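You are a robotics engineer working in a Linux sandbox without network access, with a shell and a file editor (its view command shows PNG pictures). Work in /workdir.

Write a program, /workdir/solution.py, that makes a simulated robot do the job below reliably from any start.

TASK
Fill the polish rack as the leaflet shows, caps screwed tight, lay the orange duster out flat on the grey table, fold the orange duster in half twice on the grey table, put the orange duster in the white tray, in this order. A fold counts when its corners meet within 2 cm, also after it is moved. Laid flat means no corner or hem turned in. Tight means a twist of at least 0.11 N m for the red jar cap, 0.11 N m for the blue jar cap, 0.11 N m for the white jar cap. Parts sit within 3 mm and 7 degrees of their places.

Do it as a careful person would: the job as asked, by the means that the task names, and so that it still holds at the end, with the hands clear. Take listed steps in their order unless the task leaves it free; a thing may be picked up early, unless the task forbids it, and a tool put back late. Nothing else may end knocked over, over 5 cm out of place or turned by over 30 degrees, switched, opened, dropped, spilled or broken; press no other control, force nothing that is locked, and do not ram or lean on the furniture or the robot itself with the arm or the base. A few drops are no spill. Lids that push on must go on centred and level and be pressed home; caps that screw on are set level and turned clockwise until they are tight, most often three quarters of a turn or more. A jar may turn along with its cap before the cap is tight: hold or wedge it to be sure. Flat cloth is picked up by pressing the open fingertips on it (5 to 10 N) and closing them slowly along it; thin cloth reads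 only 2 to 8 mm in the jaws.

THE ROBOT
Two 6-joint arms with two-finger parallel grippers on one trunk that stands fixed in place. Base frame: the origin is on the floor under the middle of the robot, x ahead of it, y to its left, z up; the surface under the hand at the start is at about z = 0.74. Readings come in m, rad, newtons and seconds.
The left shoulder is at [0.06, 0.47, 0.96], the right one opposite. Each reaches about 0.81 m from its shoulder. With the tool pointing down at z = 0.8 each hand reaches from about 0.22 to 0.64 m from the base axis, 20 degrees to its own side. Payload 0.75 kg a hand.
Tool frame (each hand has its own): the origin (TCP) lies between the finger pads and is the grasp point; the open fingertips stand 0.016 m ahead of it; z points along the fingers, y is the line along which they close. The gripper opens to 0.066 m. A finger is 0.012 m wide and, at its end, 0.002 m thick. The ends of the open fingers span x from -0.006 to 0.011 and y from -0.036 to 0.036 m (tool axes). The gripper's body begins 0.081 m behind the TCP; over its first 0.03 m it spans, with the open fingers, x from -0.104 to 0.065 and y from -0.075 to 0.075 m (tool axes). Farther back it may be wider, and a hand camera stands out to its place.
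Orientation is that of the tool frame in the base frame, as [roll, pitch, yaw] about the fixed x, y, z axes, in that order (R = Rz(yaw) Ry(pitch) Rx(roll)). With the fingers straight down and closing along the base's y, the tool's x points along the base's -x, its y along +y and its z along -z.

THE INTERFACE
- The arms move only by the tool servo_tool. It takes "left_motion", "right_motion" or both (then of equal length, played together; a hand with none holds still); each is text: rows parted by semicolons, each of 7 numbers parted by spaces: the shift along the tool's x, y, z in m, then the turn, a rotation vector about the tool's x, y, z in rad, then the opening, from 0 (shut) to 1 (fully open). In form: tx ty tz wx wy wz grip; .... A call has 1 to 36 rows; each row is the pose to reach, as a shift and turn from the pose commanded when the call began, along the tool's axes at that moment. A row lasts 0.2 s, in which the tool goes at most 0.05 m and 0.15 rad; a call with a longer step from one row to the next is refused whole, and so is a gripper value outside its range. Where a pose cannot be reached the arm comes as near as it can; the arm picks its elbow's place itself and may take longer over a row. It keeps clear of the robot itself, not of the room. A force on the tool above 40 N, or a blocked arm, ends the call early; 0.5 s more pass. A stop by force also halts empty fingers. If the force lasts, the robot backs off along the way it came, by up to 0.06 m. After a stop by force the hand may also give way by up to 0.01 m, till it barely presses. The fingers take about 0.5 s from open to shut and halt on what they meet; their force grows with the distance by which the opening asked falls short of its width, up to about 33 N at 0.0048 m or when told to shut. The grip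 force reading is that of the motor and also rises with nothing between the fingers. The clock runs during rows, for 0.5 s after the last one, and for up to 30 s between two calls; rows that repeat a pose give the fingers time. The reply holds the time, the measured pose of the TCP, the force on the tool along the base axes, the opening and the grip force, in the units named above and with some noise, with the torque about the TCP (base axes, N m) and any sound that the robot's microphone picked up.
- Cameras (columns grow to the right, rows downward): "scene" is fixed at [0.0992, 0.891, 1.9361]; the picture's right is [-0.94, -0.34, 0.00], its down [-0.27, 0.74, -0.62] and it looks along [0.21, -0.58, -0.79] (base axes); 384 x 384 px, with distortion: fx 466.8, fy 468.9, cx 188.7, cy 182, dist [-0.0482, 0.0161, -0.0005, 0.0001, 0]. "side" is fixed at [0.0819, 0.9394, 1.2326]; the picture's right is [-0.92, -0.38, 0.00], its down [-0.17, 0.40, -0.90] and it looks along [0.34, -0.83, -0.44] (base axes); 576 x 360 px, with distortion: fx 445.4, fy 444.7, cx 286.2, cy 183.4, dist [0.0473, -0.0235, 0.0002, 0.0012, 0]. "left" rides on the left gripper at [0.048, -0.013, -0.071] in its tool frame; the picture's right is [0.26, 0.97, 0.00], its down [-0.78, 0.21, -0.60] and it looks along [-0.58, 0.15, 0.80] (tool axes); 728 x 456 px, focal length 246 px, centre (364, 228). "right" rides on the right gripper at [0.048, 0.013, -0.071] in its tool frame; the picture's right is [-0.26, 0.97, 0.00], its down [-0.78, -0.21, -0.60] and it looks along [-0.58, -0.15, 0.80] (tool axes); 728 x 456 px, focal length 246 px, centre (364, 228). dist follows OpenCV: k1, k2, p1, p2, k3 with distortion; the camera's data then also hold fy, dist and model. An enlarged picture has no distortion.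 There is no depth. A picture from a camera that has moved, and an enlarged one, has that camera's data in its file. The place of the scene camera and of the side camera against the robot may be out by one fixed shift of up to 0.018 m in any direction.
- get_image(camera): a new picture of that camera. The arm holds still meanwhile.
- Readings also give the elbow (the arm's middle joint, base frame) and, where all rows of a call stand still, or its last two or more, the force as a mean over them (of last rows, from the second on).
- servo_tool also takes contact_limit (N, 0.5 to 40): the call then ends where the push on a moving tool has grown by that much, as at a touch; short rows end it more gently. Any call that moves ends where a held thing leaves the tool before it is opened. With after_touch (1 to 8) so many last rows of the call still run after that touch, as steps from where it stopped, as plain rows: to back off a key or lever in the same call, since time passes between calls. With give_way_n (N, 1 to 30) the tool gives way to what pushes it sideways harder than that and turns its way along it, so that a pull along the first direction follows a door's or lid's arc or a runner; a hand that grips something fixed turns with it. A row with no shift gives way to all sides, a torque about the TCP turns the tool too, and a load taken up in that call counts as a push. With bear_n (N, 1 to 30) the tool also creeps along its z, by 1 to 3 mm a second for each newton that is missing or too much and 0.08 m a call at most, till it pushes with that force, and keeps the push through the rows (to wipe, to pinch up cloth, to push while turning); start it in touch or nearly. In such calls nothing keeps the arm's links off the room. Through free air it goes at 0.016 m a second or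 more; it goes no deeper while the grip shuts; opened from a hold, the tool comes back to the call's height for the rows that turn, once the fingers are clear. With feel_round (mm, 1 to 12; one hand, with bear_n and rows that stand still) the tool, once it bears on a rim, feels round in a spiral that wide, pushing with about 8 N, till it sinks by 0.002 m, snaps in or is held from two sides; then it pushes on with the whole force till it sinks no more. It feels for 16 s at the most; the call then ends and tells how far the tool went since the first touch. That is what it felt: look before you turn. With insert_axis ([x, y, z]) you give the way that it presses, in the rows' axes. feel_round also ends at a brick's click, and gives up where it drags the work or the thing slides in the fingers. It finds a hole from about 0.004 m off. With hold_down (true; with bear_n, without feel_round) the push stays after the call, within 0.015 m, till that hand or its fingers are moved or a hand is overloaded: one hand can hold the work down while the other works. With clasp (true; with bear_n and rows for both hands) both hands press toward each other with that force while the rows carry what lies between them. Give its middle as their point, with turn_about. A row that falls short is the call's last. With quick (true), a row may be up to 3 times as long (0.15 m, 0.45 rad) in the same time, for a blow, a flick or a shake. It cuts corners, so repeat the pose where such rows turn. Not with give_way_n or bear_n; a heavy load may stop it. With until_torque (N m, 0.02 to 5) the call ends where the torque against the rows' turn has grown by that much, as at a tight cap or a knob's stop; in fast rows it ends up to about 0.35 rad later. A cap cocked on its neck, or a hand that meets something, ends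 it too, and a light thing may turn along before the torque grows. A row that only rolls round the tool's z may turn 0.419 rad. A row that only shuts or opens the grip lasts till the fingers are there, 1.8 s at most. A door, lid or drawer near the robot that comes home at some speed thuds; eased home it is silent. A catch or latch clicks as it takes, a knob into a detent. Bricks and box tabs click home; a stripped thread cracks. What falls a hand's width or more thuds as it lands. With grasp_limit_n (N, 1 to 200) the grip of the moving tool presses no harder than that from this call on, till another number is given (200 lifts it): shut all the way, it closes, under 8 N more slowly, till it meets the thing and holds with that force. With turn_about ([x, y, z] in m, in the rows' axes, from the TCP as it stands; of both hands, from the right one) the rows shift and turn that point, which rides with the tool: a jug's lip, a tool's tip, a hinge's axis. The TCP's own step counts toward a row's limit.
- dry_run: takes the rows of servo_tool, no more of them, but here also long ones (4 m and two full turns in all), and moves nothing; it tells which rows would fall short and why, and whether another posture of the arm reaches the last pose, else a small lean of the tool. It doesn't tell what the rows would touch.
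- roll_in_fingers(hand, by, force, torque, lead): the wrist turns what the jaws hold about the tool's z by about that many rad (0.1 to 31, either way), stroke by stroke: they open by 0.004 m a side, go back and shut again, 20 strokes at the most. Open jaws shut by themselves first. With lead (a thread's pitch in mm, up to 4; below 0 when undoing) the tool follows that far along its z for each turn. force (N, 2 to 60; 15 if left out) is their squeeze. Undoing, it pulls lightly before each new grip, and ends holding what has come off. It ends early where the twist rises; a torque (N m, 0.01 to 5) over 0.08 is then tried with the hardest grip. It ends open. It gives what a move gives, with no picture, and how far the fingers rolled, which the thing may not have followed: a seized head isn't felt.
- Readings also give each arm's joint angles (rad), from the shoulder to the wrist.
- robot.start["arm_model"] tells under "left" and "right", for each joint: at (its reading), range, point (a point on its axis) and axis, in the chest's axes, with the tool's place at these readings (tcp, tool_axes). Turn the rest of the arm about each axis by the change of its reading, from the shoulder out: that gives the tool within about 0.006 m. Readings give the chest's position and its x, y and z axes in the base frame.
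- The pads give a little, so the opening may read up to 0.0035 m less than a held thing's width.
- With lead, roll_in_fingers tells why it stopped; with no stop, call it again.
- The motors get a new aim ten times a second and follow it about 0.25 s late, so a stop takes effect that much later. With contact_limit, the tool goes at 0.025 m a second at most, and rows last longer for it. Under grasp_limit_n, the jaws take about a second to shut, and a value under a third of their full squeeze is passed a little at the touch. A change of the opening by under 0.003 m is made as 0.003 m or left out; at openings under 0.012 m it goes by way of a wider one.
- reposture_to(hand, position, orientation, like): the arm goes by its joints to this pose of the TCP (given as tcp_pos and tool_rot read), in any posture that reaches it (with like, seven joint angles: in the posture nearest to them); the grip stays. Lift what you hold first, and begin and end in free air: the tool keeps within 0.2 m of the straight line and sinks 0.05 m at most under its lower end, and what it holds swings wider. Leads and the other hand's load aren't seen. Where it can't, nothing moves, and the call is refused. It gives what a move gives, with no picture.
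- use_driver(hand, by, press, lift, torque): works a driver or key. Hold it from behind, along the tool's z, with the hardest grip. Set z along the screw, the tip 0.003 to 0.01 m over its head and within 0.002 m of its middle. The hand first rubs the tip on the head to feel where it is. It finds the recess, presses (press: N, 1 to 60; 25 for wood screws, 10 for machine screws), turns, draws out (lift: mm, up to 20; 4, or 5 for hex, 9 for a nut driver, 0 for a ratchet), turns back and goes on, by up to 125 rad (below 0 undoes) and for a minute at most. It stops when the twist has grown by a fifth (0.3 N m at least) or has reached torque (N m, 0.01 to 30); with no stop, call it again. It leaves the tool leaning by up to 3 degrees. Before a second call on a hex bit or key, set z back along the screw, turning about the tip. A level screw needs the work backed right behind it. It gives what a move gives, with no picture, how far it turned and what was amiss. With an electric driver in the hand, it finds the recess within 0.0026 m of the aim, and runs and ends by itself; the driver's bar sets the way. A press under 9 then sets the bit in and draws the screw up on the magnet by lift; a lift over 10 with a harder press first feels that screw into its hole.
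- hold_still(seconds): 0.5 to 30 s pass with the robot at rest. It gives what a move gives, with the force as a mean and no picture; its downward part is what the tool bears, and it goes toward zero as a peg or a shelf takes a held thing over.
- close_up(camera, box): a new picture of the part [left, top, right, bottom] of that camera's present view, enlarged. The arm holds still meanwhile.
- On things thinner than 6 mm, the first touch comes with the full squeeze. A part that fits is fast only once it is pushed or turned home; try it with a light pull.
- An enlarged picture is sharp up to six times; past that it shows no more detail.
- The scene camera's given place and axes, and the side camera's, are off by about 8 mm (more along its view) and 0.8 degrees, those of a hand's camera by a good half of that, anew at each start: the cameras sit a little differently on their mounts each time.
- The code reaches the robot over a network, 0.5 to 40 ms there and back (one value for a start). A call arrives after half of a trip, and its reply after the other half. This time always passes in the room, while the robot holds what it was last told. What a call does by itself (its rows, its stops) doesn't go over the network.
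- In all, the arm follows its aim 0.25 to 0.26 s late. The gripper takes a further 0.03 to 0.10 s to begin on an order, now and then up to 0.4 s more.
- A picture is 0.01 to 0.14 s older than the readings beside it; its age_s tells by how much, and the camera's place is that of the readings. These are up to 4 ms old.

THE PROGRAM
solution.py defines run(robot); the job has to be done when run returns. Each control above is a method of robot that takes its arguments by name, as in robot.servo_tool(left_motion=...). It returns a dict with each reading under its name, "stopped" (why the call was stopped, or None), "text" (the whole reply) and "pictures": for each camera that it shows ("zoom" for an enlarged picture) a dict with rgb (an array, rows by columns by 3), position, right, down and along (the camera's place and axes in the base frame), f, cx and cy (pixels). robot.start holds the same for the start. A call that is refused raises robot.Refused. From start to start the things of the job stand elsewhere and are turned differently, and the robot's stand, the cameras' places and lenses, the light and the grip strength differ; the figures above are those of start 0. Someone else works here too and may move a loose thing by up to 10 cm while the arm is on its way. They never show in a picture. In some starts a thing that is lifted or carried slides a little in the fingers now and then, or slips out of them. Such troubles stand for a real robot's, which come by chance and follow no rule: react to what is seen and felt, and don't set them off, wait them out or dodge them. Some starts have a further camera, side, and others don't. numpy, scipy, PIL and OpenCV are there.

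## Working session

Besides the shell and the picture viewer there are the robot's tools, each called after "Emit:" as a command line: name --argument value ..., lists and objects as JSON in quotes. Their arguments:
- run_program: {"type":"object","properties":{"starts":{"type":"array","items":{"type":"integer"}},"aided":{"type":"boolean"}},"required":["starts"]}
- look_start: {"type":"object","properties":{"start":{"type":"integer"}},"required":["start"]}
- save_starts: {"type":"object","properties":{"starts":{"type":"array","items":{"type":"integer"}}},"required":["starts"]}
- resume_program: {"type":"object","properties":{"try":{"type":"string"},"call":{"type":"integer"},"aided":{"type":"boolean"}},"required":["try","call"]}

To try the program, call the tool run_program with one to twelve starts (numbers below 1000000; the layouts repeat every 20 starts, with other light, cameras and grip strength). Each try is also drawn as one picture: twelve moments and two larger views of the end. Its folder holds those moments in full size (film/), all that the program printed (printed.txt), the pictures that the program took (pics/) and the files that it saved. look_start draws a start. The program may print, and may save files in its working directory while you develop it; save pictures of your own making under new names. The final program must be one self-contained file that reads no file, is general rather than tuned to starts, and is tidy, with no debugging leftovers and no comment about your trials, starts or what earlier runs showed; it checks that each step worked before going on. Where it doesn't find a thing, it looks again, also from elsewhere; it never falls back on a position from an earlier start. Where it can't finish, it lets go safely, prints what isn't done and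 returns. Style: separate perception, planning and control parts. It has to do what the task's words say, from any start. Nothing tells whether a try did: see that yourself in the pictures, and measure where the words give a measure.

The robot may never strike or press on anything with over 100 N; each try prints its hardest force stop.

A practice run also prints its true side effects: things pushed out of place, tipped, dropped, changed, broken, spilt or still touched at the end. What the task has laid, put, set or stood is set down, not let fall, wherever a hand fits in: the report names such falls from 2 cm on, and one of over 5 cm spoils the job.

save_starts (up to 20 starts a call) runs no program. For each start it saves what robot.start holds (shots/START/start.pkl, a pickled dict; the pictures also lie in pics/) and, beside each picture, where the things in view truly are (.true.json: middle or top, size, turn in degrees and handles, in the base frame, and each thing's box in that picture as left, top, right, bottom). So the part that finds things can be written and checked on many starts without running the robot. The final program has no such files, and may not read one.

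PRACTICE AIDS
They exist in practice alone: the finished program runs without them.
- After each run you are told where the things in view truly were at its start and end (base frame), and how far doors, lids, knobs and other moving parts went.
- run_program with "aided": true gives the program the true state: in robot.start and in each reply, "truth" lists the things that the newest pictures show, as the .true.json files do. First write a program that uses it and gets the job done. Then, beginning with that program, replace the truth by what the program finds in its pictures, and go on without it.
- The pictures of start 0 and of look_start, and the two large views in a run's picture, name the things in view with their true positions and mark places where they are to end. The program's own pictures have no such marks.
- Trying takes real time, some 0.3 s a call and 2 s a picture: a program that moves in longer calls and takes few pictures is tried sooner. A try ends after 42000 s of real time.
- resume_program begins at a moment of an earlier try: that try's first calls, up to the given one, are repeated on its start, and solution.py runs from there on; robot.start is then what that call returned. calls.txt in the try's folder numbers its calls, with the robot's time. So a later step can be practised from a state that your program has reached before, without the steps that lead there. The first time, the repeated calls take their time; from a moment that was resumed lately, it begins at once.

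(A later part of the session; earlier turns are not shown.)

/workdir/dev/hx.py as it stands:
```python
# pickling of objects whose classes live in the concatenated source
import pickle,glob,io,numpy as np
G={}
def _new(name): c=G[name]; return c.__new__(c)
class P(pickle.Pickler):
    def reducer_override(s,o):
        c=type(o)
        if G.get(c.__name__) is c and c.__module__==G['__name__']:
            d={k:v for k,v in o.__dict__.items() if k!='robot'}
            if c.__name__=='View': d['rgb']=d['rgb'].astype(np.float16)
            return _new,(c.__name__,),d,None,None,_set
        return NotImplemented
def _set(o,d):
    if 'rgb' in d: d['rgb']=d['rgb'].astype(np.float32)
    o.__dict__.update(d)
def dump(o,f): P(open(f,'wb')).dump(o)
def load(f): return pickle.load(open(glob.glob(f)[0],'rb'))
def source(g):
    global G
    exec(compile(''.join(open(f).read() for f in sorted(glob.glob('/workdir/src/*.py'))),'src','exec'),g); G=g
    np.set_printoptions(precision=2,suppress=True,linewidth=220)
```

```bash
cd /workdir && cat src/h_plan.py src/j_job.py exp/rk.py exp/r1.py dev/harness.py o.sh; ls runs | tail -12
```

```text
# ======================================================================================
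# Planning
# ======================================================================================

SIGHT_LINE = unit(np.array([-0.23, 0.0, 1.0]))


def parking(arm):
    """Where a hand waits, high up and to its own side."""
    place = arm.shoulder + [0.22, -0.06 * arm.sense, 0.1]
    return pose(downward(arm.bearing_to(place)), place)


def looking_at(arm, target, turn, distance):
    """The tool pose of this orientation whose camera has the target in clear view past the fingers."""
    eye = arm.true_mount(arm.errors)[:3, 3]
    return pose(turn, target - turn @ (eye + SIGHT_LINE * distance))


def sight_test(arm):
    """A function that tells which points the camera would see from a tool pose, past the open fingers."""
    mount = arm.true_mount(arm.errors)
    clear = cv2.erode(clear_of_fingers(mount, FULL_OPENING), np.ones((21, 21)))

    def in_sight(frame, points):
        columns, rows = np.clip(pinhole(frame @ mount, points), 0, PICTURE - 1).astype(int).T
        return clear[rows, columns] > 0

    return in_sight


def vantage(arm, points, side=None):
    """A pose from which the camera sees the points, from near by and steeply above, or from the given side."""
    centre, in_sight, options = np.mean(points, axis=0), sight_test(arm), []
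    home = arm.bearing_to(centre)
    for lean, swing, roll, distance in itertools.product(np.arange(-0.3, 0.8, 0.12), (-0.8, 0, 0.8),
                                                         np.linspace(-1.6, 1.6, 9), (0.17, 0.22, 0.28, 0.35, 0.42)):
        frame = looking_at(arm, centre, downward(home + roll, lean, home + swing), distance)
        if frame[2, 3] > TABLE + 0.11 and frame[0, 3] > 0.2 and arm.reaches(frame):
            rays = unit(apply(frame, arm.mount[:3, 3]) - points)
            steepness = rays[:, 2] if side is None else np.maximum(rays @ unit(Z + 0.6 * side), 0)
            options.append((np.mean(in_sight(frame, points) * steepness ** 1.5) - 0.4 * distance - 0.02 * abs(roll), frame))
    if not options:
        raise Setback(f"the {arm.side} hand cannot get a view of {np.round(centre, 2)}")
    return max(options, key=lambda option: option[0])[1]


def calibration_poses(arm, rack, count):
    """Poses that see the rack and differ as much as possible in every joint."""
    centre, in_sight, options = rack[:3, 3], sight_test(arm), []
    marks = apply(rack, RACK_EDGES[0][::12])
    steepest = 0.45 if norm(centre - arm.shoulder) < 0.7 else 0.8
    draws = np.random.default_rng(0).uniform([0.22, -0.55, 0.14, -1.7, 0, -np.pi], [centre[0], 0.15, 0.42, 1.7, steepest, np.pi],
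                                             (12000, 6))
    for x, y, height, roll, lean, toward in draws:
        place = np.array([x, centre[1] + y, TABLE + height])
        frame = pose(downward(arm.bearing_to(place) + roll, lean, toward), place)
        if angle_between(place - centre, Z) < 1.0 and in_sight(frame, marks).mean() > 0.85 and arm.reaches(frame, 0.1):
            joints = arm.solve(frame)
            if abs(joints[3]) < 0.9 and 0.4 < joints[4] < 1.9:
                options.append((frame, joints * [2, 1.5, 1, 1.5, 1, 1], norm(place - centre) + 0.08))
    if len(options) < count:
        raise Setback(f"the {arm.side} hand cannot get the rack into view")
    nearest = min(distance for _, _, distance in options)
    postures = np.array([posture for _, posture, _ in options])
    merit = np.array([(nearest / distance) ** 0.7 for _, _, distance in options])
    chosen = [int(np.argmin(norm(postures - postures.mean(axis=0))))]
    while len(chosen) < count:
        chosen.append(int(np.argmax(merit * norm(postures[:, None] - postures[chosen]).min(axis=1))))
    tour = chosen[:1]
    while len(tour) < count:
        tour.append(min(set(chosen) - set(tour), key=lambda k: norm(postures[k] - postures[tour[-1]])))
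    return [options[k][0] for k in tour]


# ======================================================================================
# The job
# ======================================================================================

class Bench:
    """Gets the robot ready: finds the rack and calibrates both arms on it."""

    def __init__(self, body):
        self.body = body
        self.rack = None

    def search_rack(self, arm):
        for y, lean in ((0.35, 0.45), (0.35, 0.2), (0.15, 0.45), (0.55, 0.45), (0.35, 0.7), (-0.05, 0.6)):
            self.body.move({arm: pose(downward(0, lean), [0.36, y, TABLE + 0.28])}, grip=1, rest=2)
            guess = guess_rack(self.body.look(arm), [0.5, y], 0.28)
            rack = spot_rack(self.body.look(arm, apply(guess, RACK_OUTLINE), 0.04), guess)
            if rack is not None:
                self.rack = rack_pose(*rack[:2, 3], bearing(rack[:3, 0]))
                return
        raise Setback("the rack was not found")

    def calibrate(self, arm, free_rack):
        """Views the rack from many postures; tells whether one set of the arm's errors explains nearly all views."""
        sightings, misfit = [], []
        for frame in calibration_poses(arm, self.rack, 10):
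            if not arm.reaches(frame, 0):
                continue
            self.body.move({arm: frame}, rest=3)
            view = self.body.look(arm, apply(self.rack, RACK_OUTLINE), 0.025 if len(sightings) > 2 else 0.06)
            rack = spot_rack(view, self.rack)
            if rack is not None:
                sightings.append((view, view.project(apply(rack, RACK_MARKS))))
                self.rack, misfit = calibrate(arm, sightings, self.rack, free_rack)
        return len(sightings) >= 7 and np.sort(misfit)[-2] < 1.5

    def prepare_left(self):
        left, right = self.body.arms
        self.body.move({right: parking(right)})
        for _ in range(3):
            self.search_rack(left)
            if self.calibrate(left, True):
                return
        raise Setback("the left arm could not be calibrated")

    def prepare_right(self):
        left, right = self.body.arms
        for _ in range(3):
            self.body.move({left: parking(left)})
            calibrated = self.calibrate(right, False)
            self.body.move({right: parking(right)})
            if calibrated:
                return
            self.search_rack(left)
        raise Setback("the right arm could not be calibrated")


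def fl(F): return '%s y%.0f t%.1f'%(mm(F[:3,3]),dg(bearing(F[:3,0])),dg(angle_between(F[:3,2],Z)))
watch('choose_grip',lambda r,a,p,*k:(p.name,fl(p.frame),'w',r[0].width,r[0].opening,dg(rotvec(r[0].tool[:3,:3]@np.diag([-1,1,-1]))),'roll',float(dg(a.solve(p.frame@r[0].tool)[5])),float(dg(a.solve(r[1]@r[0].tool)[5]))))
watch('fit_in_hand',lambda r,v,f,e:(round(r.visible,2),round(r.matched,2),diff(inv(v.tool)@r.frame,inv(v.tool)@e)))
watch('creep',lambda r,b,a,p,t,w,g:(mm(g[-1]),mm(apply(a.tool,p)-t),a.force),Body)
watch('line_up',lambda r,b,a,p,t,w,**k:(mm(apply(a.tool,p)-t),float(dg(angle_between(a.tool[:3,2],w))),mm(a.friction)),Body)
_rr=RackWork.register_rack
def rr(s,v):
    o=s.bench.rack; r=_rr(s,v); f=fit_shape([v],RACK,o,(0.005,.003,.002,.0012),(0.02,)*3+(0.01,0.01,0.1)); say('rack',r,round(f.visible,2),round(f.matched,2),diff(s.bench.rack,o)); return r
RackWork.register_rack=rr
def cap_truth(p):
    t=D.truth[p.name.replace('cap','jar cap')]; j=D.truth[p.pocket+' compound jar']; r=D.truth['beech polish rack']
    return mm(np.subtract(t['centre'],j['centre'])),'yaw',t['yaw'],'tilt',t['tilt'],{k:v for k,v in t.items() if k not in('name','box','centre','size','yaw','tilt','foot_top_z')},'jar',j['centre'],j['yaw'],j['tilt'],'rack',r['centre'][:2],r['yaw']
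watch('feel_in',lambda r,b,a:(a.force,D.reply.get('the left tool went since the first touch')),Body)
watch('roll',lambda r,b,a,x,*k,**o:(r,round(x,2),a.twist,a.force),Body)
watch('height_over_seat',lambda r,w,p:(p.name,r and float(mm(r))),RackWork)
_fs=fit_shape
def fit_shape(v,s,f,spans,*a):
    r=_fs(v,s,f,spans,*a)
    if len(a)==2: D.fs=getattr(D,'fs',[])[-2:]+[(round(float(r.visible),2),round(float(r.matched),2))]
    return r
watch('fit_in_seat',lambda r,v,p,s:(D.fs,r is not None and diff(r,s)))
watch('survey',lambda r,w,p:[(q.name,q.frame is not None and fl(q.frame)) for q in w.parts if q not in w.seated],RackWork)
_print=print
def print(*a,**k): _print(*a,**k) if k else say('PRINT',*a)
def start_no():
    import re; return int(re.search(r'start(\d+)',os.getcwd()).group(1))
exec(open('/workdir/exp/rk.py').read())
def main(robot):
    begin(robot); b=Bench(Body(robot)); b.prepare_left(); checkpoint('left',b); w=RackWork(b)
    for p in w.parts:
        w.put_in(p); say('SEAT',p.name,cap_truth(p) if p.form is CAP else seat_error(p))
    checkpoint('rack',w)
import sys,time,os; sys.path.insert(0,'/workdir/dev')
import hx; hx.G=globals()
np.set_printoptions(precision=1,suppress=True,linewidth=220)
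class D: n=0; clock=0; truth={}; t0=time.time(); f=open('out.txt','w'); reply=None; verbose=False; nv=0
def say(*a): print('[%d %.0fs/%.0f]'%(D.n,D.clock,time.time()-D.t0),*a,file=D.f,flush=True)
def mm(x): return np.round(np.asarray(x)*1000,1)
def dg(x): return np.round(np.degrees(x),1)
def diff(A,B): return '%s %s'%(mm(A[:3,3]-B[:3,3]),dg(rotvec(A[:3,:3]@B[:3,:3].T)))
_call=Body.call
def call(s,control,**kw):
    D.n+=1; r=_call(s,control,**kw); D.clock=r.get('clock',D.clock)
    if 'left_tcp_pos' in r: D.reply=r
    for t in r.get('truth') or []: D.truth[t['name']]=t
    short=[k for k in r if 'short' in k]
    if r.get('stopped') or short or D.verbose: say('  call',control,{k:v for k,v in kw.items() if 'motion' not in k},r.get('stopped'),[(k,r[k]) for k in short])
    return r
Body.call=call
_play=Body.play
def play(s,routes,*a,**k):
    before={arm:(arm.joints.copy(),arm.lag.copy(),D.n) for arm in routes}; r=_play(s,routes,*a,**k)
    with open('moves.txt','a') as f:
        for arm,route in routes.items():
            if not r and not k.get('pressing') and D.n==before[arm][2]+1: print(int(arm.sense),*np.round(np.r_[before[arm][0],before[arm][1],route[-1],arm.joints,arm.lag,k.get('rest',0),len(route)],5),file=f)
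    return r
Body.play=play
_look=Body.look
os.makedirs('v',exist_ok=True)
def look(s,*a,**k):
    v=_look(s,*a,**k); v.n=D.n; hx.dump(v,'v/%04d.pkl'%D.n); return v
Body.look=look
def snap(body,cam='scene',at=None,rad=.25):
    """dev picture from a fixed camera"""
    p=D.cams.get(cam) or D.cams['scene']; cam=cam if cam in D.cams else 'scene'
    if at is None: r=body.call('get_image',camera=cam); im=r['pictures'][cam]['rgb']
    else:
        d=np.array(at)-p['position']; z=d@p['along']; c=np.array([p['f']*(d@p['right'])/z+p['cx'],p['f']*(d@p['down'])/z+p['cy']]); q=p['f']*rad/z; H,W=p['rgb'].shape[:2]
        try: r=body.call('close_up',camera=cam,box=[int(x) for x in (max(0,c[0]-q),max(0,c[1]-q*H/W),min(W,c[0]+q),min(H,c[1]+q*H/W))]); im=r['pictures']['zoom']['rgb']
        except Setback: return
    cv2.imwrite('v/%04d.png'%D.n,im[...,::-1])
def checkpoint(name,obj):
    hx.dump((obj,D.n,D.truth,D.cams),'ck_%s.pkl'%name); say('checkpoint',name,'at call',D.n)
def begin(robot):
    D.cams={k:v for k,v in robot.start['pictures'].items() if k in('scene','side')}
    for t in robot.start.get('truth') or []: D.truth[t['name']]=t
def restore(robot,run,name):
    obj,D.n,D.truth,D.cams=hx.load('/workdir/runs/%s*/ck_%s.pkl'%(run,name)); obj.body.robot=robot
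    for a in obj.body.arms: a.friction=getattr(a,'friction',FRICTION)
    return obj
def watch(name,show,owner=None):
    f=getattr(owner,name) if owner else globals()[name]
    def g(*a,**k):
        try: r=f(*a,**k)
        except Setback as e: say(name,'Setback',e); raise
        say(name,show(r,*a,**k)); return r
    if owner: setattr(owner,name,g)
    else: globals()[name]=g
def cloth_truth():
    d=D.truth.get('orange duster',{}); return (mm(d.get('own_corners',0)).astype(int).tolist(),'top',d.get('top_z'),'open',d.get('lies_open'))
def chart_png(views,sp=None,lo=(.22,-.3),hi=(.75,.35),z=TABLE+.004,marks=()):
    ch=Chart(lo,hi,z,.001); im=np.zeros(ch.points.shape,np.float32)
    for v in views[::-1]: s=v.sees(ch.points); im[s]=(v.colours(ch.points)/v.white()*170)[s]
    im=np.clip(im,0,255).astype(np.uint8)
    if sp is not None: cv2.polylines(im,[ch.cells(sp.outline).astype(np.int32)],True,(0,255,0))
    for c in D.truth.get('orange duster',{}).get('own_corners',[]): cv2.circle(im,tuple(int(x) for x in ch.cells(c)),3,(0,0,255),-1)
    for c in marks: cv2.circle(im,tuple(int(x) for x in ch.cells(c)),4,(255,0,255),-1)
    cv2.imwrite('v/%04dc.png'%D.n,im.transpose(1,0,2)[::-1,::-1,::-1])
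def run(robot):
    import traceback
    try: main(robot)
    except BaseException as e: say('EXC',repr(e)[:300],[(f.name,f.lineno) for f in traceback.extract_tb(e.__traceback__) if f.name not in('g','run','call','play')][-5:])
def part_truth(name):
    return [t for k,t in D.truth.items() if k.split()[0]==name.split()[0] and ('jar' in k or 'block' in k)][0]
def seat_error(p):
    t=part_truth(p.name); r=D.truth['beech polish rack']; c=apply(inv(rack_pose(*r['centre'][:2],np.radians(r['yaw']+90))),t['centre'])
    return mm(c-[POCKET_X,POCKETS[p.pocket],RACK_FLOOR+p.form.size[2]/2]),t['yaw']-r['yaw'],t['tilt'],{k:v for k,v in t.items() if k not in('name','box','centre','size','yaw','tilt','foot_top_z')},r['centre'][:2],r['yaw']
#!/bin/bash
# o.sh RUNPREFIX : print out.txt compactly
for f in /workdir/runs/$1*/out.txt; do echo "== $f"; sed -E 's/array//g; s/np\.float64//g; s/ +/ /g; s/\[ /[/g; s/ \]/]/g; s/\(\[/[/g; s/\]\)/]/g' $f; done
038_start104
039_start104
040_start202
040_start204
040_start209
040_start217
041_start302
041_start303
041_start305
041_start306
041_start310
041_start311
```

```bash
cd /workdir && ./o.sh 041_start302 | cut -c1-260 | head -60; ./o.sh 041_start305 | cut -c1-260 | sed -n '30,175p'
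```

```text
== /workdir/runs/041_start302/out.txt
[24 43s/43] checkpoint left at call 24
[31 56s/54] rack True 0.95 0.67 [-0.3 0.3 1.] [-0.2 -0.1 -0.1]
[31 56s/54] rack True 1.0 0.71 [-1. -0.6 -1.8] [0. 0.2 -0.1]
[31 56s/54] rack True 0.99 0.68 [0.2 0.2 2.6] [-0.2 -0.1 -0.3]
[31 56s/87] survey [('coarse jar', '[492. 352.1 745.7] y-1 t1.2'), ('fine jar', '[493.3 289.7 746.8] y0 t1.8'), ('finish jar', '[450.5 446.2 745.8] y-44 t0.4'), ('red cap', '[421.4 288.2 746.3] y-0 t3.6'), ('blue cap', '[368.5 446.4 743.3] y0 t11.7'), ('white 
[31 56s/87] choose_grip ('coarse jar', '[492. 352.1 745.7] y-1 t1.2', 'w', 0.034, 0.046, [0., 0., 0.], 'roll', 11.8, 2.9)
[35 74s/98] creep ((27.3), [0.9, 0.9, 26.6], [-7.8, 3. , 1.4])
[35 74s/98] line_up ([0.9, 0.9, 26.6], 0.4, [2. , 15. , 6.5, 1. , 3.8, 1.4])
[38 77s/100] creep (np.int64(0), [0.8, -0.2, 0.4], [-3.7, 1.3, 3.5])
[38 77s/100] line_up ([0.8, -0.2, 0.4], 1.2, [2. , 15. , 6.5, 1. , 3.8, 2.2])
[41 80s/105] fit_in_hand ((0.78), (0.9), '[-0.2 -0.5 -0.7] [-0.5 -0. 1.6]')
[45 84s/110] fit_in_hand ((0.78), (0.91), '[0. -0.3 0.6] [-0.2 0.3 1.3]')
[46 84s/111] rack True 0.47 0.8 [1.1 -0. -1.8] [0.1 -0. 0.5]
[48 86s/113] creep ((18.0), [-1. , 0.1, 17.4], [-7.4, 0.9, 2.8])
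[49 87s/114] line_up ([0.2, -0.5, 17.4], 1.5, [2. , 16.8, 5. , 1.2, 2.6, 3.1])
[51 89s/117] creep ((8.5), [2.2, -0.6, 15.5], [-14.9, 0.3, 6.5])
[52 98s/131] call servo_tool {'bear_n': 6, 'feel_round': 3, 'insert_axis': [-0.044984814037660234, 0.041538569116543245, 0.9981236966337128]} stopped in row 3 (left hand): it sank and bears again, or is held from two sides; the commanded pose is now the measur
[52 98s/131] feel_in ([-7.4, 1. , 0.1], [-0.0046, 0.0004, -0.006]
[54 100s/135] creep ((-1.0), [-0.3, -0.1, 3.2], [-17.6, 0.9, 15.2])
[59 104s/139] rack True 0.65 0.77 [0.7 0.2 -0.2] [0.1 -0. -0.1]
[60 104s/140] fit_in_seat [(1.0, 0.46), (1.0, 0.5), (1.0, 0.5)], '[1. 0.3 7.9] [-0.7 0.3 1.2]')
[60 104s/140] height_over_seat ('coarse jar', 7.9)
[60 104s/140] choose_grip ('coarse jar', '[592.7 405.9 763.9] y2 t0.9', 'w', 0.034, 0.046, [0., 0., 0.], 'roll', 4.0, 3.5)
[64 108s/144] creep ((27.3), [3.4, 0.5, 27.], [2.3, 0.7, 3.4])
[65 109s/144] line_up ([2.1, 0.7, 26.3], 0.3, [2. , 18.2, 6.9, 1.4, 5.9, 3.1])
[68 112s/147] creep (np.int64(0), [-1.7, 0.6, -1.9], [-14.1, 1.8, 1.9])
[69 113s/147] line_up ([-0.2, -0.7, -2.3], 0.6, [2. , 18.2, 6.9, 1.4, 7.6, 3.1])
[72 116s/152] fit_in_hand ((0.78), (0.48), '[-3.2 -1.5 4.4] [1.5 -6.5 -1.]')
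[76 119s/156] fit_in_hand ((0.79), (0.46), '[0.1 -1.6 1.7] [1. 2.8 -0.2]')
[77 119s/157] rack True 0.48 0.77 [0. -0.3 0.4] [0.1 0. -0.]
[79 121s/159] creep ((18.0), [1.8, -0.3, 19.], [-6.4, 2.1, 1.4])
[82 124s/162] line_up ([-0.4, -0.1, 23.6], 6.9, [2. , 21.9, 7.3, 1.4, 6.4, 3.7])
[84 126s/165] creep ((8.5), [-0.5, -0.6, 6.4], [-15. , 2.3, 1.2])
[86 128s/167] creep ((-1.0), [2.2, -0.7, 0.6], [-6.2, 0.2, 2.7])
[91 132s/174] rack True 0.65 0.77 [0. 0.1 -0.2] [0. 0.1 0.]
[92 132s/174] fit_in_seat [(1.0, 0.41), (1.0, 0.38), (1.0, 0.46)], False)
[94 134s/177] rack True 1.0 0.66 [-0.7 -0.2 0.3] [-0.1 -0. -0.2]
[95 134s/178] fit_in_seat [(1.0, 0.44), (1.0, 0.53), (1.0, 0.45)], '[-0.1 -0.2 4.5] [0.2 0.2 -1.]')
[95 134s/178] height_over_seat ('coarse jar', 4.5)
[95 134s/178] choose_grip ('coarse jar', '[591.3 404.9 761.] y-1 t0.2', 'w', 0.034, 0.046, [0., 0., 0.], 'roll', 2.5, 3.3)
[99 140s/183] creep ((27.3), [-0.4, 0.8, 28.7], [-0.8, -0.7, 2.5])
[99 140s/183] line_up ([-0.4, 0.8, 28.7], 0.7, [2. , 21. , 8.1, 1.6, 6. , 3.7])
[103 144s/186] creep (np.int64(0), [-2.1, 0.7, -1.1], [-7.5, 1.3, 2.1])
[105 146s/187] line_up ([0.2, -0.4, -0.8], 1.5, [2. , 21. , 8.1, 1.1, 5.8, 3.7])
[108 148s/191] fit_in_hand ((0.8), (0.48), '[-5.2 -2. 6.5] [1.3 -6.8 0.7]')
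[112 151s/195] fit_in_hand ((0.81), (0.45), '[-5.4 -2.6 -0.8] [1.6 -9. 1.9]')
[113 151s/196] rack True 0.49 0.77 [0.7 0.1 -0.] [0. 0. 0.2]
[115 154s/199] creep ((18.0), [1.6, 0.3, 20.2], [2.7, 0.9, 2.])
[119 157s/202] line_up ([-0.8, 0.3, 14.8], 9.6, [2. , 22.5, 8.1, 1.3, 3.6, 3.7])
[121 159s/205] creep ((8.5), [-1.3, -0.7, 8.9], [-6.9, 0.2, 2.1])
[123 161s/208] creep ((-1.0), [1.3, -0.8, 2.2], [4.5, -1.3, 7.4])
[128 165s/212] rack True 0.67 0.72 [0.1 0.1 -0.4] [0. 0.1 -0.]
[129 165s/212] fit_in_seat [(1.0, 0.47), (1.0, 0.47), (1.0, 0.41)], False)
[131 168s/215] rack True 1.0 0.63 [-0.8 -0.1 0.6] [-0.1 -0.1 -0.1]
[132 168s/216] fit_in_seat [(1.0, 0.41), (1.0, 0.47), (1.0, 0.33)], False)
[134 172s/219] rack True 1.0 0.64 [0.8 0.2 0.1] [-0.1 -0.1 -0.]
[135 172s/220] fit_in_seat [(1.0, 0.28), (1.0, 0.33), (1.0, 0.36)], False)
[135 172s/220] height_over_seat ('coarse jar', None)
[141 183s/230] rack True 0.95 0.6 [-0.8 0.2 0.3] [-0.1 -0.1 -0.1]
[67 108s/141] fit_in_hand ((0.77), (0.85), '[0.1 0.8 -0.3] [-0. 0.8 -0.]')
[71 114s/148] fit_in_hand ((0.79), (0.9), '[-0.9 -0.4 0.1] [0.2 -0.7 0.9]')
[72 114s/149] rack True 0.58 0.88 [-0. 0.2 0.6] [-0. 0. -0.]
[74 116s/151] creep ((18.0), [-1.4, -0.2, 17.7], [-5.3, 1. , 2.3])
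[75 117s/152] line_up ([0.4, 0.5, 17.6], 0.4, [2.8, 18.7, 6.2, 1.3, 4.1, 1.8])
[77 119s/154] creep ((8.5), [-0. , 0.3, 12.3], [-9.9, 2. , 9.3])
[78 123s/162] call servo_tool {'bear_n': 6, 'feel_round': 3, 'insert_axis': [-0.044984814037660234, 0.03355233548930061, 0.9984240618540856]} stopped in row 3 (left hand): it sank and bears again, or is held from two sides; the commanded pose is now the measur
[78 123s/162] feel_in ([0.7, -1.2, 3.7], [0.0005, -0.0008, -0.0131]
[78 123s/162] creep ((-1.0), [0.7, -0.9, -0.9], [0.7, -1.2, 3.7])
[83 127s/166] rack True 0.79 0.77 [0.1 0.1 -0.] [0.1 -0.1 -0.]
[84 127s/167] fit_in_seat [(1.0, 0.83), (1.0, 0.82), (1.0, 0.5)], '[0.4 -0.6 -0.5] [0.1 0.3 0.]')
[84 127s/167] height_over_seat ('fine jar', -0.5)
[84 127s/167] SEAT fine jar ([0.4, 0.6, 0.], 90.0, 0, {}, [0.531, 0.355], -91.0)
[84 127s/167] choose_grip ('finish jar', '[451.8 518.4 744.] y10 t12.3', 'w', 0.034, 0.046, [0., 0., 0.], 'roll', -16.5, 15.0)
[88 132s/173] creep ((27.3), [-0.9, 5.2, 25.6], [-2.8, -0.4, 2.6])
[88 132s/173] line_up ([-0.9, 5.2, 25.6], 0.5, [3.1, 18.3, 6.2, 1. , 3. , 2.8])
[91 135s/176] creep (np.int64(0), [0.2, 0.5, 0.7], [-1.2, 0.4, 3.6])
[91 135s/176] line_up ([0.2, 0.5, 0.7], 1.0, [3.1, 18.3, 6.2, 1. , 3. , 2.8])
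[94 138s/181] fit_in_hand ((0.78), (0.91), '[0.6 -0.3 0.2] [-0.3 0.4 0.8]')
[98 144s/188] fit_in_hand ((0.78), (0.93), '[-0.1 -0.5 -0.4] [-0.1 -0.4 1.2]')
[99 144s/189] rack True 0.67 0.81 [-0.1 -0.2 -0.1] [-0.1 0. -0.]
[101 146s/191] creep ((18.0), [-1.2, 0.7, 17.7], [-4.9, 0.4, 1.3])
[103 148s/194] line_up ([-0.5, -0.2, 17.4], 0.7, [3.1, 18.9, 6.2, 2.3, 3.2, 4.])
[105 150s/196] creep ((8.5), [-1. , 0. , 8.7], [-6.6, 0.8, 1.8])
[107 152s/199] creep ((-1.0), [-0.4, 0.1, 0.1], [-8.1, 2.2, 4.8])
[112 156s/203] rack True 0.79 0.79 [0.1 -0.1 0.3] [-0.1 0. 0.]
[113 156s/204] fit_in_seat [(1.0, 0.86), (1.0, 0.88), (1.0, 0.5)], '[-0.1 0.4 -0.6] [0.1 0.2 0.3]')
[113 156s/204] height_over_seat ('finish jar', -0.6)
[113 156s/204] SEAT finish jar ([0.4, 1.6, 0.], 1.0, 0, {}, [0.531, 0.355], -91.0)
[113 156s/204] choose_grip ('red cap', '[377.3 343.3 746.6] y0 t1.1', 'w', 0.031, 0.043, [0., 0., -15.], 'roll', 5.0, 1.1)
[117 161s/208] creep ((16.0), [-0.3, 0.2, 15.5], [0.3, -0.2, 2.4])
[117 161s/208] line_up ([-0.3, 0.2, 15.5], 0.5, [3.1, 19.5, 5.6, 3.2, 2.6, 5.7])
[120 164s/210] creep (np.int64(0), [-1.3, 0.8, -2.1], [-2.4, 2.2, 3.6])
[122 166s/212] line_up ([-0.6, -0.7, -2.3], 0.3, [3.1, 19.5, 5.6, 4.5, 2.6, 7.])
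[125 168s/217] fit_in_hand ((0.62), (0.97), '[0.4 -0. -0.8] [0.3 0.1 -0.]')
[129 174s/224] fit_in_hand ((0.63), (0.91), '[-0.2 -0.2 0.7] [0. -0.9 -0.]')
[130 174s/225] rack True 0.42 0.81 [-0. 0.2 -0.7] [0. -0. 0.]
[132 176s/227] creep ((8.5), [0.7, -0.9, 9.1], [0.7, 0. , 3.3])
[133 177s/228] line_up ([0.2, 0.6, 9.], 0.9, [2.9, 18.3, 3.7, 3. , 1. , 4.4])
[135 179s/231] creep ((-1.0), [-0.2, -0.1, 0.1], [-7.4, -1. , 4.1])
[136 180s/232] creep ((-1.0), [-0. , -0.1, 0.1], [-7.8, 0.3, 5.1])
[137 185s/241] roll (False, 1.7, 0.1, [-9.7, -1.6, 9.4])
[138 186s/244] roll (False, (0.76), 0.03, [-9.9, 0.4, 9.9])
[144 198s/252] creep (np.int64(0), [0.3, 0.3, -0.7], [-8.6, 0.2, 2.4])
[144 198s/252] line_up ([0.3, 0.3, -0.7], 0.2, [2.9, 18.9, 3.7, 2.9, 1.7, 4.4])
[146 204s/261] roll (False, 1.7, 0.05, [-7.8, -1.1, 2.5])
[147 207s/266] roll (False, 1.7, -0.03, [-0.8, -0.3, 3.3])
[148 210s/271] roll (False, (1.6), 0.02, [-4.1, 0.8, 2.5])
[153 221s/277] creep (np.int64(0), [0.3, 0.9, -0.], [-7.5, -0.6, 1.1])
[155 223s/278] line_up ([-0.6, -0.2, -0.3], 0.5, [2.9, 19. , 3.7, 1. , 1. , 4.4])
[157 228s/286] roll (False, 1.7, 0.15, [-3.2, -1. , 2.])
[158 228s/287] roll (False, 0.1, 0.17, [-1.7, -0.8, 1.3])
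[159 229s/288] roll (False, 0.1, 0.25, [3.4, -0.2, 2.])
[160 230s/290] roll (False, 0.1, 0.23, [4.1, -1.1, 3.8])
[161 231s/292] roll (False, 0.1, 0.23, [1.7, -0.4, 1.4])
[162 232s/293] roll (False, 0.1, 0.4, [-4.9, -0.3, -1.])
[166 235s/297] rack True 0.33 0.91 [0.8 0.2 0.4] [0. -0. -0.1]
[167 235s/298] fit_in_seat [(1.0, 0.86), (1.0, 0.86), (1.0, 0.37)], '[0.2 -0. 0.3] [-0.1 -0.1 0.1]')
[167 235s/298] height_over_seat ('red cap', 0.3)
[167 235s/298] SEAT red cap ([0., 0., 23.], 'yaw', -77.0, 'tilt', 0, {}, 'jar', [0.538, 0.451, 0.783], 87.0, 0, 'rack', [0.532, 0.355], -91.0)
[167 235s/298] choose_grip ('blue cap', '[347.7 494.9 746.2] y-0 t2.3', 'w', 0.031, 0.043, [0., 0., 15.], 'roll', 9.2, 8.0)
[171 241s/303] creep ((16.0), [-6.4, -1.9, 14.5], [-0.9, -1. , 3.1])
[173 243s/304] line_up ([-3.5, -3.3, 14.7], 0.4, [2.2, 19.6, 3.7, 1. , 1.9, 4.4])
[178 248s/311] creep (np.int64(0), [-0.3, -0.1, 1.8], [-22.4, -2.9, 32.5])
[178 248s/311] line_up ([-0.3, -0.1, 1.8], 2.2, [2.2, 19.6, 3.7, 3.7, 2.4, 6.4])
[181 251s/317] fit_in_hand ((0.65), (0.81), '[-1.4 -0.9 -0.5] [1.2 10.8 0.3]')
[185 256s/323] fit_in_hand ((0.66), (0.91), '[0.5 -0.8 -0.3] [1.7 1.2 -0.4]')
[186 256s/324] rack True 0.47 0.78 [0.5 -0.2 -0.] [-0. -0.1 -0.2]
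[188 259s/326] creep ((8.5), [-1.2, 0.5, 7.7], [-6.4, 0.1, 1.5])
[189 260s/327] line_up ([0.5, -0.1, 8.], 13.5, [2.2, 19.5, 5.7, 2.2, 2.4, 4.3])
[191 262s/331] creep ((-1.0), [0.2, 1.1, -0.1], [-1.1, -0.7, 6.4])
[191 262s/331] creep ((-1.0), [0.2, 1.1, -0.1], [-1.1, -0.7, 6.4])
[195 269s/335] creep (np.int64(0), [-0.6, -0.1, -0.8], [-10.3, 1.7, 2.2])
[195 269s/335] line_up ([-0.6, -0.1, -0.8], 0.3, [2.2, 19.5, 5.7, 1.1, 5. , 2.5])
[197 274s/342] roll (False, 1.7, 0.04, [-11.3, 1.3, 4.6])
[198 277s/347] roll (False, 1.7, 0.09, [-14.2, 1.3, 3.])
[199 280s/351] roll (False, (1.61), 0.02, [-3.1, 1.8, 3.4])
[204 291s/359] creep (np.int64(0), [0.8, 0.9, -0.3], [-2.3, 0.4, 1.7])
[206 293s/360] line_up ([-0.3, 0.6, -0.4], 0.2, [2.2, 19.7, 5.7, 1. , 4. , 3.1])
[208 298s/366] roll (False, 1.7, 0.02, [-4. , 0.7, 0.4])
[209 301s/371] roll (False, 1.7, 0.06, [-5.3, 0.4, 0.])
[210 303s/375] call servo_tool {'until_torque': 0.12} stopped in row 9 (left hand): the torque grew by the amount asked; the commanded pose is now the measured one []
[210 303s/375] roll (True, (1.61), 0.01, [-2.5, 0.8, -1.8])
[211 304s/376] roll (False, 0.1, 0.21, [1.1, 0.5, -0.4])
[212 305s/377] roll (False, 0.1, 0.29, [-3.9, 0.9, -0.3])
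[213 306s/378] roll (False, 0.1, 0.38, [-2.4, 1.1, -1.2])
[214 306s/379] roll (False, 0.1, 0.32, [1.9, 1.1, 0.])
[215 307s/380] roll (False, 0.1, 0.16, [5.5, 0.5, -0.4])
[220 318s/388] creep (np.int64(0), [0.9, -0.8, -0.1], [-3.2, 1.1, 1.9])
[221 319s/389] line_up ([-0.7, 0.1, -0.4], 0.3, [2.2, 19.5, 5.7, 1.9, 2.8, 2.8])
[223 321s/393] call servo_tool {'until_torque': 0.12} stopped in row 3 (left hand): the torque grew by the amount asked; the commanded pose is now the measured one []
[223 321s/393] roll (True, 1.7, -0.11, [-4.5, 0.4, -1.4])
[224 322s/394] roll (False, 0.1, 0.21, [3.5, -1.3, 3.1])
[225 323s/396] roll (False, 0.1, 0.34, [-4.8, -1. , -1.1])
[226 324s/397] roll (False, 0.1, 0.19, [3.1, -2.1, 1.2])
[227 325s/399] roll (False, 0.1, 0.24, [-1.2, -2.2, -0.3])
[228 326s/400] roll (False, 0.1, 0.06, [2.5, -3.1, 1.6])
[229 330s/406] call servo_tool {'until_torque': 0.12} stopped in row 9 (left hand): the held thing left the tool; the commanded pose is now the measured one []
[229 330s/406] roll (True, 1.7, 0.0, [-4.7, 0.7, 0.8])
[230 330s/407] roll (False, 0.1, 0.08, [-0.2, 0.6, 2.7])
[231 331s/409] roll (False, 0.1, 0.04, [-3.3, 0.2, 2.2])
[232 332s/410] roll (False, 0.1, 0.04, [-3.2, 0. , 0.7])
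[233 332s/411] roll (False, 0.1, 0.06, [-4.5, 0.2, 0.7])
[234 333s/412] roll (False, 0.1, 0.09, [-3., 0., 2.])
[235 336s/416] roll (False, 1.7, 0.11, [-3.8, 0.6, 9.])
[236 339s/419] roll (False, (1.2), -0.02, [3.5, -1.3, 2.2])
[242 351s/430] creep (np.int64(0), [0.5, -0.7, 1.], [-2.7, 1. , 2.])
[243 352s/431] line_up ([-0.2, -0.7, 0.9], 0.2, [2.2, 19.5, 5.7, 1. , 2.3, 1.6])
[245 354s/434] call servo_tool {'until_torque': 0.12} stopped in row 3 (left hand): the torque grew by the amount asked; the commanded pose is now the measured one []
[245 354s/434] roll (True, 1.7, -0.23, [3.2, -0.6, 0.8])
[246 355s/435] roll (False, 0.1, 0.06, [-3.1, 0.7, -0.7])
[247 356s/437] roll (False, 0.1, 0.32, [-2.7, -0.8, -1.])
[248 356s/438] roll (False, 0.1, 0.24, [3.2, -2.3, -0.1])
[249 357s/439] roll (False, 0.1, 0.19, [-1. , -1.3, 1.4])
[250 358s/441] roll (False, 0.1, 0.24, [4.7, -3.3, 1.5])
[255 362s/446] rack False 0.39 0.24 [0. 0. 0.] [0. 0. 0.]
[258 368s/450] rack False 0.8 0.3 [0. 0. 0.] [0. 0. 0.]
[260 371s/453] rack False 0.92 0.22 [0. 0. 0.] [0. 0. 0.]
[260 371s/453] height_over_seat ('blue cap', None)
[266 381s/462] rack False 0.86 0.33 [0. 0. 0.] [0. 0. 0.]
[266 381s/462] rack False 0.68 0.28 [0. 0. 0.] [0. 0. 0.]
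[266 381s/462] rack False 0.71 0.31 [0. 0. 0.] [0. 0. 0.]
[269 384s/475] survey [('blue cap', '[505.8 407.9 744.6] y-0 t19.7'), ('white cap', '[378.1 406.2 746.8] y0 t1.2'), ('rough block', '[415.4 249.5 744.6] y1 t1.9'), ('smooth block', '[415.6 297.5 745.4] y1 t0.6')]
[269 384s/475] choose_grip Setback there is no way to take the blue cap
[269 384s/475] PRINT Trying again, as there is no way to take the blue cap.
[272 394s/480] rack True 0.73 0.65 [-1.8 0.2 2.9] [-0.1 -0. 0.]
[273 394s/481] fit_in_seat [(1.0, 0.92), (1.0, 0.89), (1.0, 0.17)], '[0.7 -0.5 -0.7] [-0. 0.7 0.2]')
[273 394s/481] height_over_seat ('blue cap', -0.7)
[277 402s/486] creep (np.int64(0), [-0.2, 0. , 0.1], [-10.2, 1.4, 1.6])
[277 402s/486] line_up ([-0.2, 0. , 0.1], 0.4, [2.2, 19.5, 5.7, 1. , 3.4, 1.6])
[279 405s/489] call servo_tool {'until_torque': 0.12} stopped in row 3 (left hand): the torque grew by the amount asked; the commanded pose is now the measured one []
[279 405s/489] roll (True, 1.7, -0.09, [-1.1, -0.5, -0.4])
[280 405s/491] roll (False, 0.1, -0.02, [-1. , 0.8, -1.5])
[281 406s/492] roll (False, 0.1, 0.27, [2.9, -2.7, 0.])
[282 407s/493] roll (False, 0.1, 0.14, [-2. , -1.1, -0.9])
[283 408s/494] roll (False, 0.1, 0.19, [7.3, -3.6, 1.8])
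[284 408s/496] roll (False, 0.1, 0.28, [3.8, -3.7, 0.6])
[285 411s/500] call servo_tool {'until_torque': 0.12} stopped in row 6 (left hand): the held thing left the tool; the commanded pose is now the measured one []
[285 411s/500] roll (True, 1.7, 0.04, [-1.1, -0.6, 0.4])
[286 412s/501] roll (False, 0.1, 0.03, [3.2, -0.4, 1.2])
[287 412s/502] roll (False, 0.1, 0.03, [1.5, -0.4, 0.1])
[288 413s/503] roll (False, 0.1, 0.05, [5.5, -0.3, 0.1])
[289 414s/504] roll (False, 0.1, 0.07, [2. , -0.7, 0.])
[290 414s/505] roll (False, 0.1, 0.03, [1.2, 0.3, -0.6])
[291 418s/509] roll (False, 1.7, 0.05, [1.5, -1.1, 4.8])
[292 420s/513] roll (False, (1.47), 0.05, [0.1, -1.9, 1.6])
```

```bash
cd /workdir && cat dev/sh.py; ls runs/041_start302 runs/041_start302/v | head -70; python dev/sh.py 041_start302 3 300 40 100 v
```

```text
# sh.py RUN cols height [from] [to] [kinds]: montage of v/*.png (+ views if 'v' in kinds)
import sys,glob,os; sys.path.insert(0,'/workdir/dev')
import hx; hx.source(globals())
run,cols,H=sys.argv[1],int(sys.argv[2]),int(sys.argv[3]); a=int(sys.argv[4]) if len(sys.argv)>4 else 0; b=int(sys.argv[5]) if len(sys.argv)>5 else 1e9; kinds=sys.argv[6] if len(sys.argv)>6 else 'pc'
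ims=[]
for f in sorted(glob.glob('/workdir/runs/%s*/v/*'%run)):
    n=os.path.basename(f); k='v' if n.endswith('pkl') else 'p' if n[4]=='.' else n[4]
    if not a<=int(n[:4])<=b or k not in kinds: continue
    im=hx.load(f).rgb[...,::-1].astype(np.uint8) if k=='v' else cv2.imread(f)
    im=cv2.resize(im,None,fx=H/im.shape[0],fy=H/im.shape[0],interpolation=cv2.INTER_AREA)[:H].copy()
    cv2.putText(im,f.split('/')[3].split('start')[1]+':'+n[:-4].lstrip('0'),(2,12),0,.45,(0,255,255)); ims.append(im)
rows=[np.hstack(ims[i:i+cols]) for i in range(0,len(ims),cols)]; W=max(r.shape[1] for r in rows)
cv2.imwrite('/workdir/view/m.png',np.vstack([np.pad(r,((0,0),(0,W-r.shape[1]),(0,0))) for r in rows])); print(len(ims),W,H*len(rows))
runs/041_start302:
calls.txt
ck_left.pkl
film
film.png
moves.txt
out.txt
pics
printed.txt
solution.py
v

runs/041_start302/v:
0003.pkl
0004.pkl
0006.pkl
0008.pkl
0010.pkl
0012.pkl
0014.pkl
0016.pkl
0018.pkl
0020.pkl
0022.pkl
0024.pkl
0027.pkl
0029.pkl
0031.pkl
0033.pkl
0041.pkl
0045.pkl
0046.pkl
0059.pkl
0060.pkl
0062.pkl
0072.pkl
0076.pkl
0077.pkl
0091.pkl
0092.pkl
0094.pkl
0095.pkl
0097.pkl
0108.pkl
0112.pkl
0113.pkl
0128.pkl
0129.pkl
0131.pkl
0132.pkl
0134.pkl
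0135.pkl
0137.pkl
0139.pkl
0141.pkl
0143.pkl
0145.pkl
0147.pkl
0149.pkl
0151.pkl
0153.pkl
0156.pkl
0157.pkl
0159.pkl
0160.pkl
0162.pkl
0163.pkl
0165.pkl
0167.pkl
0169.pkl
14 1437 1500
```

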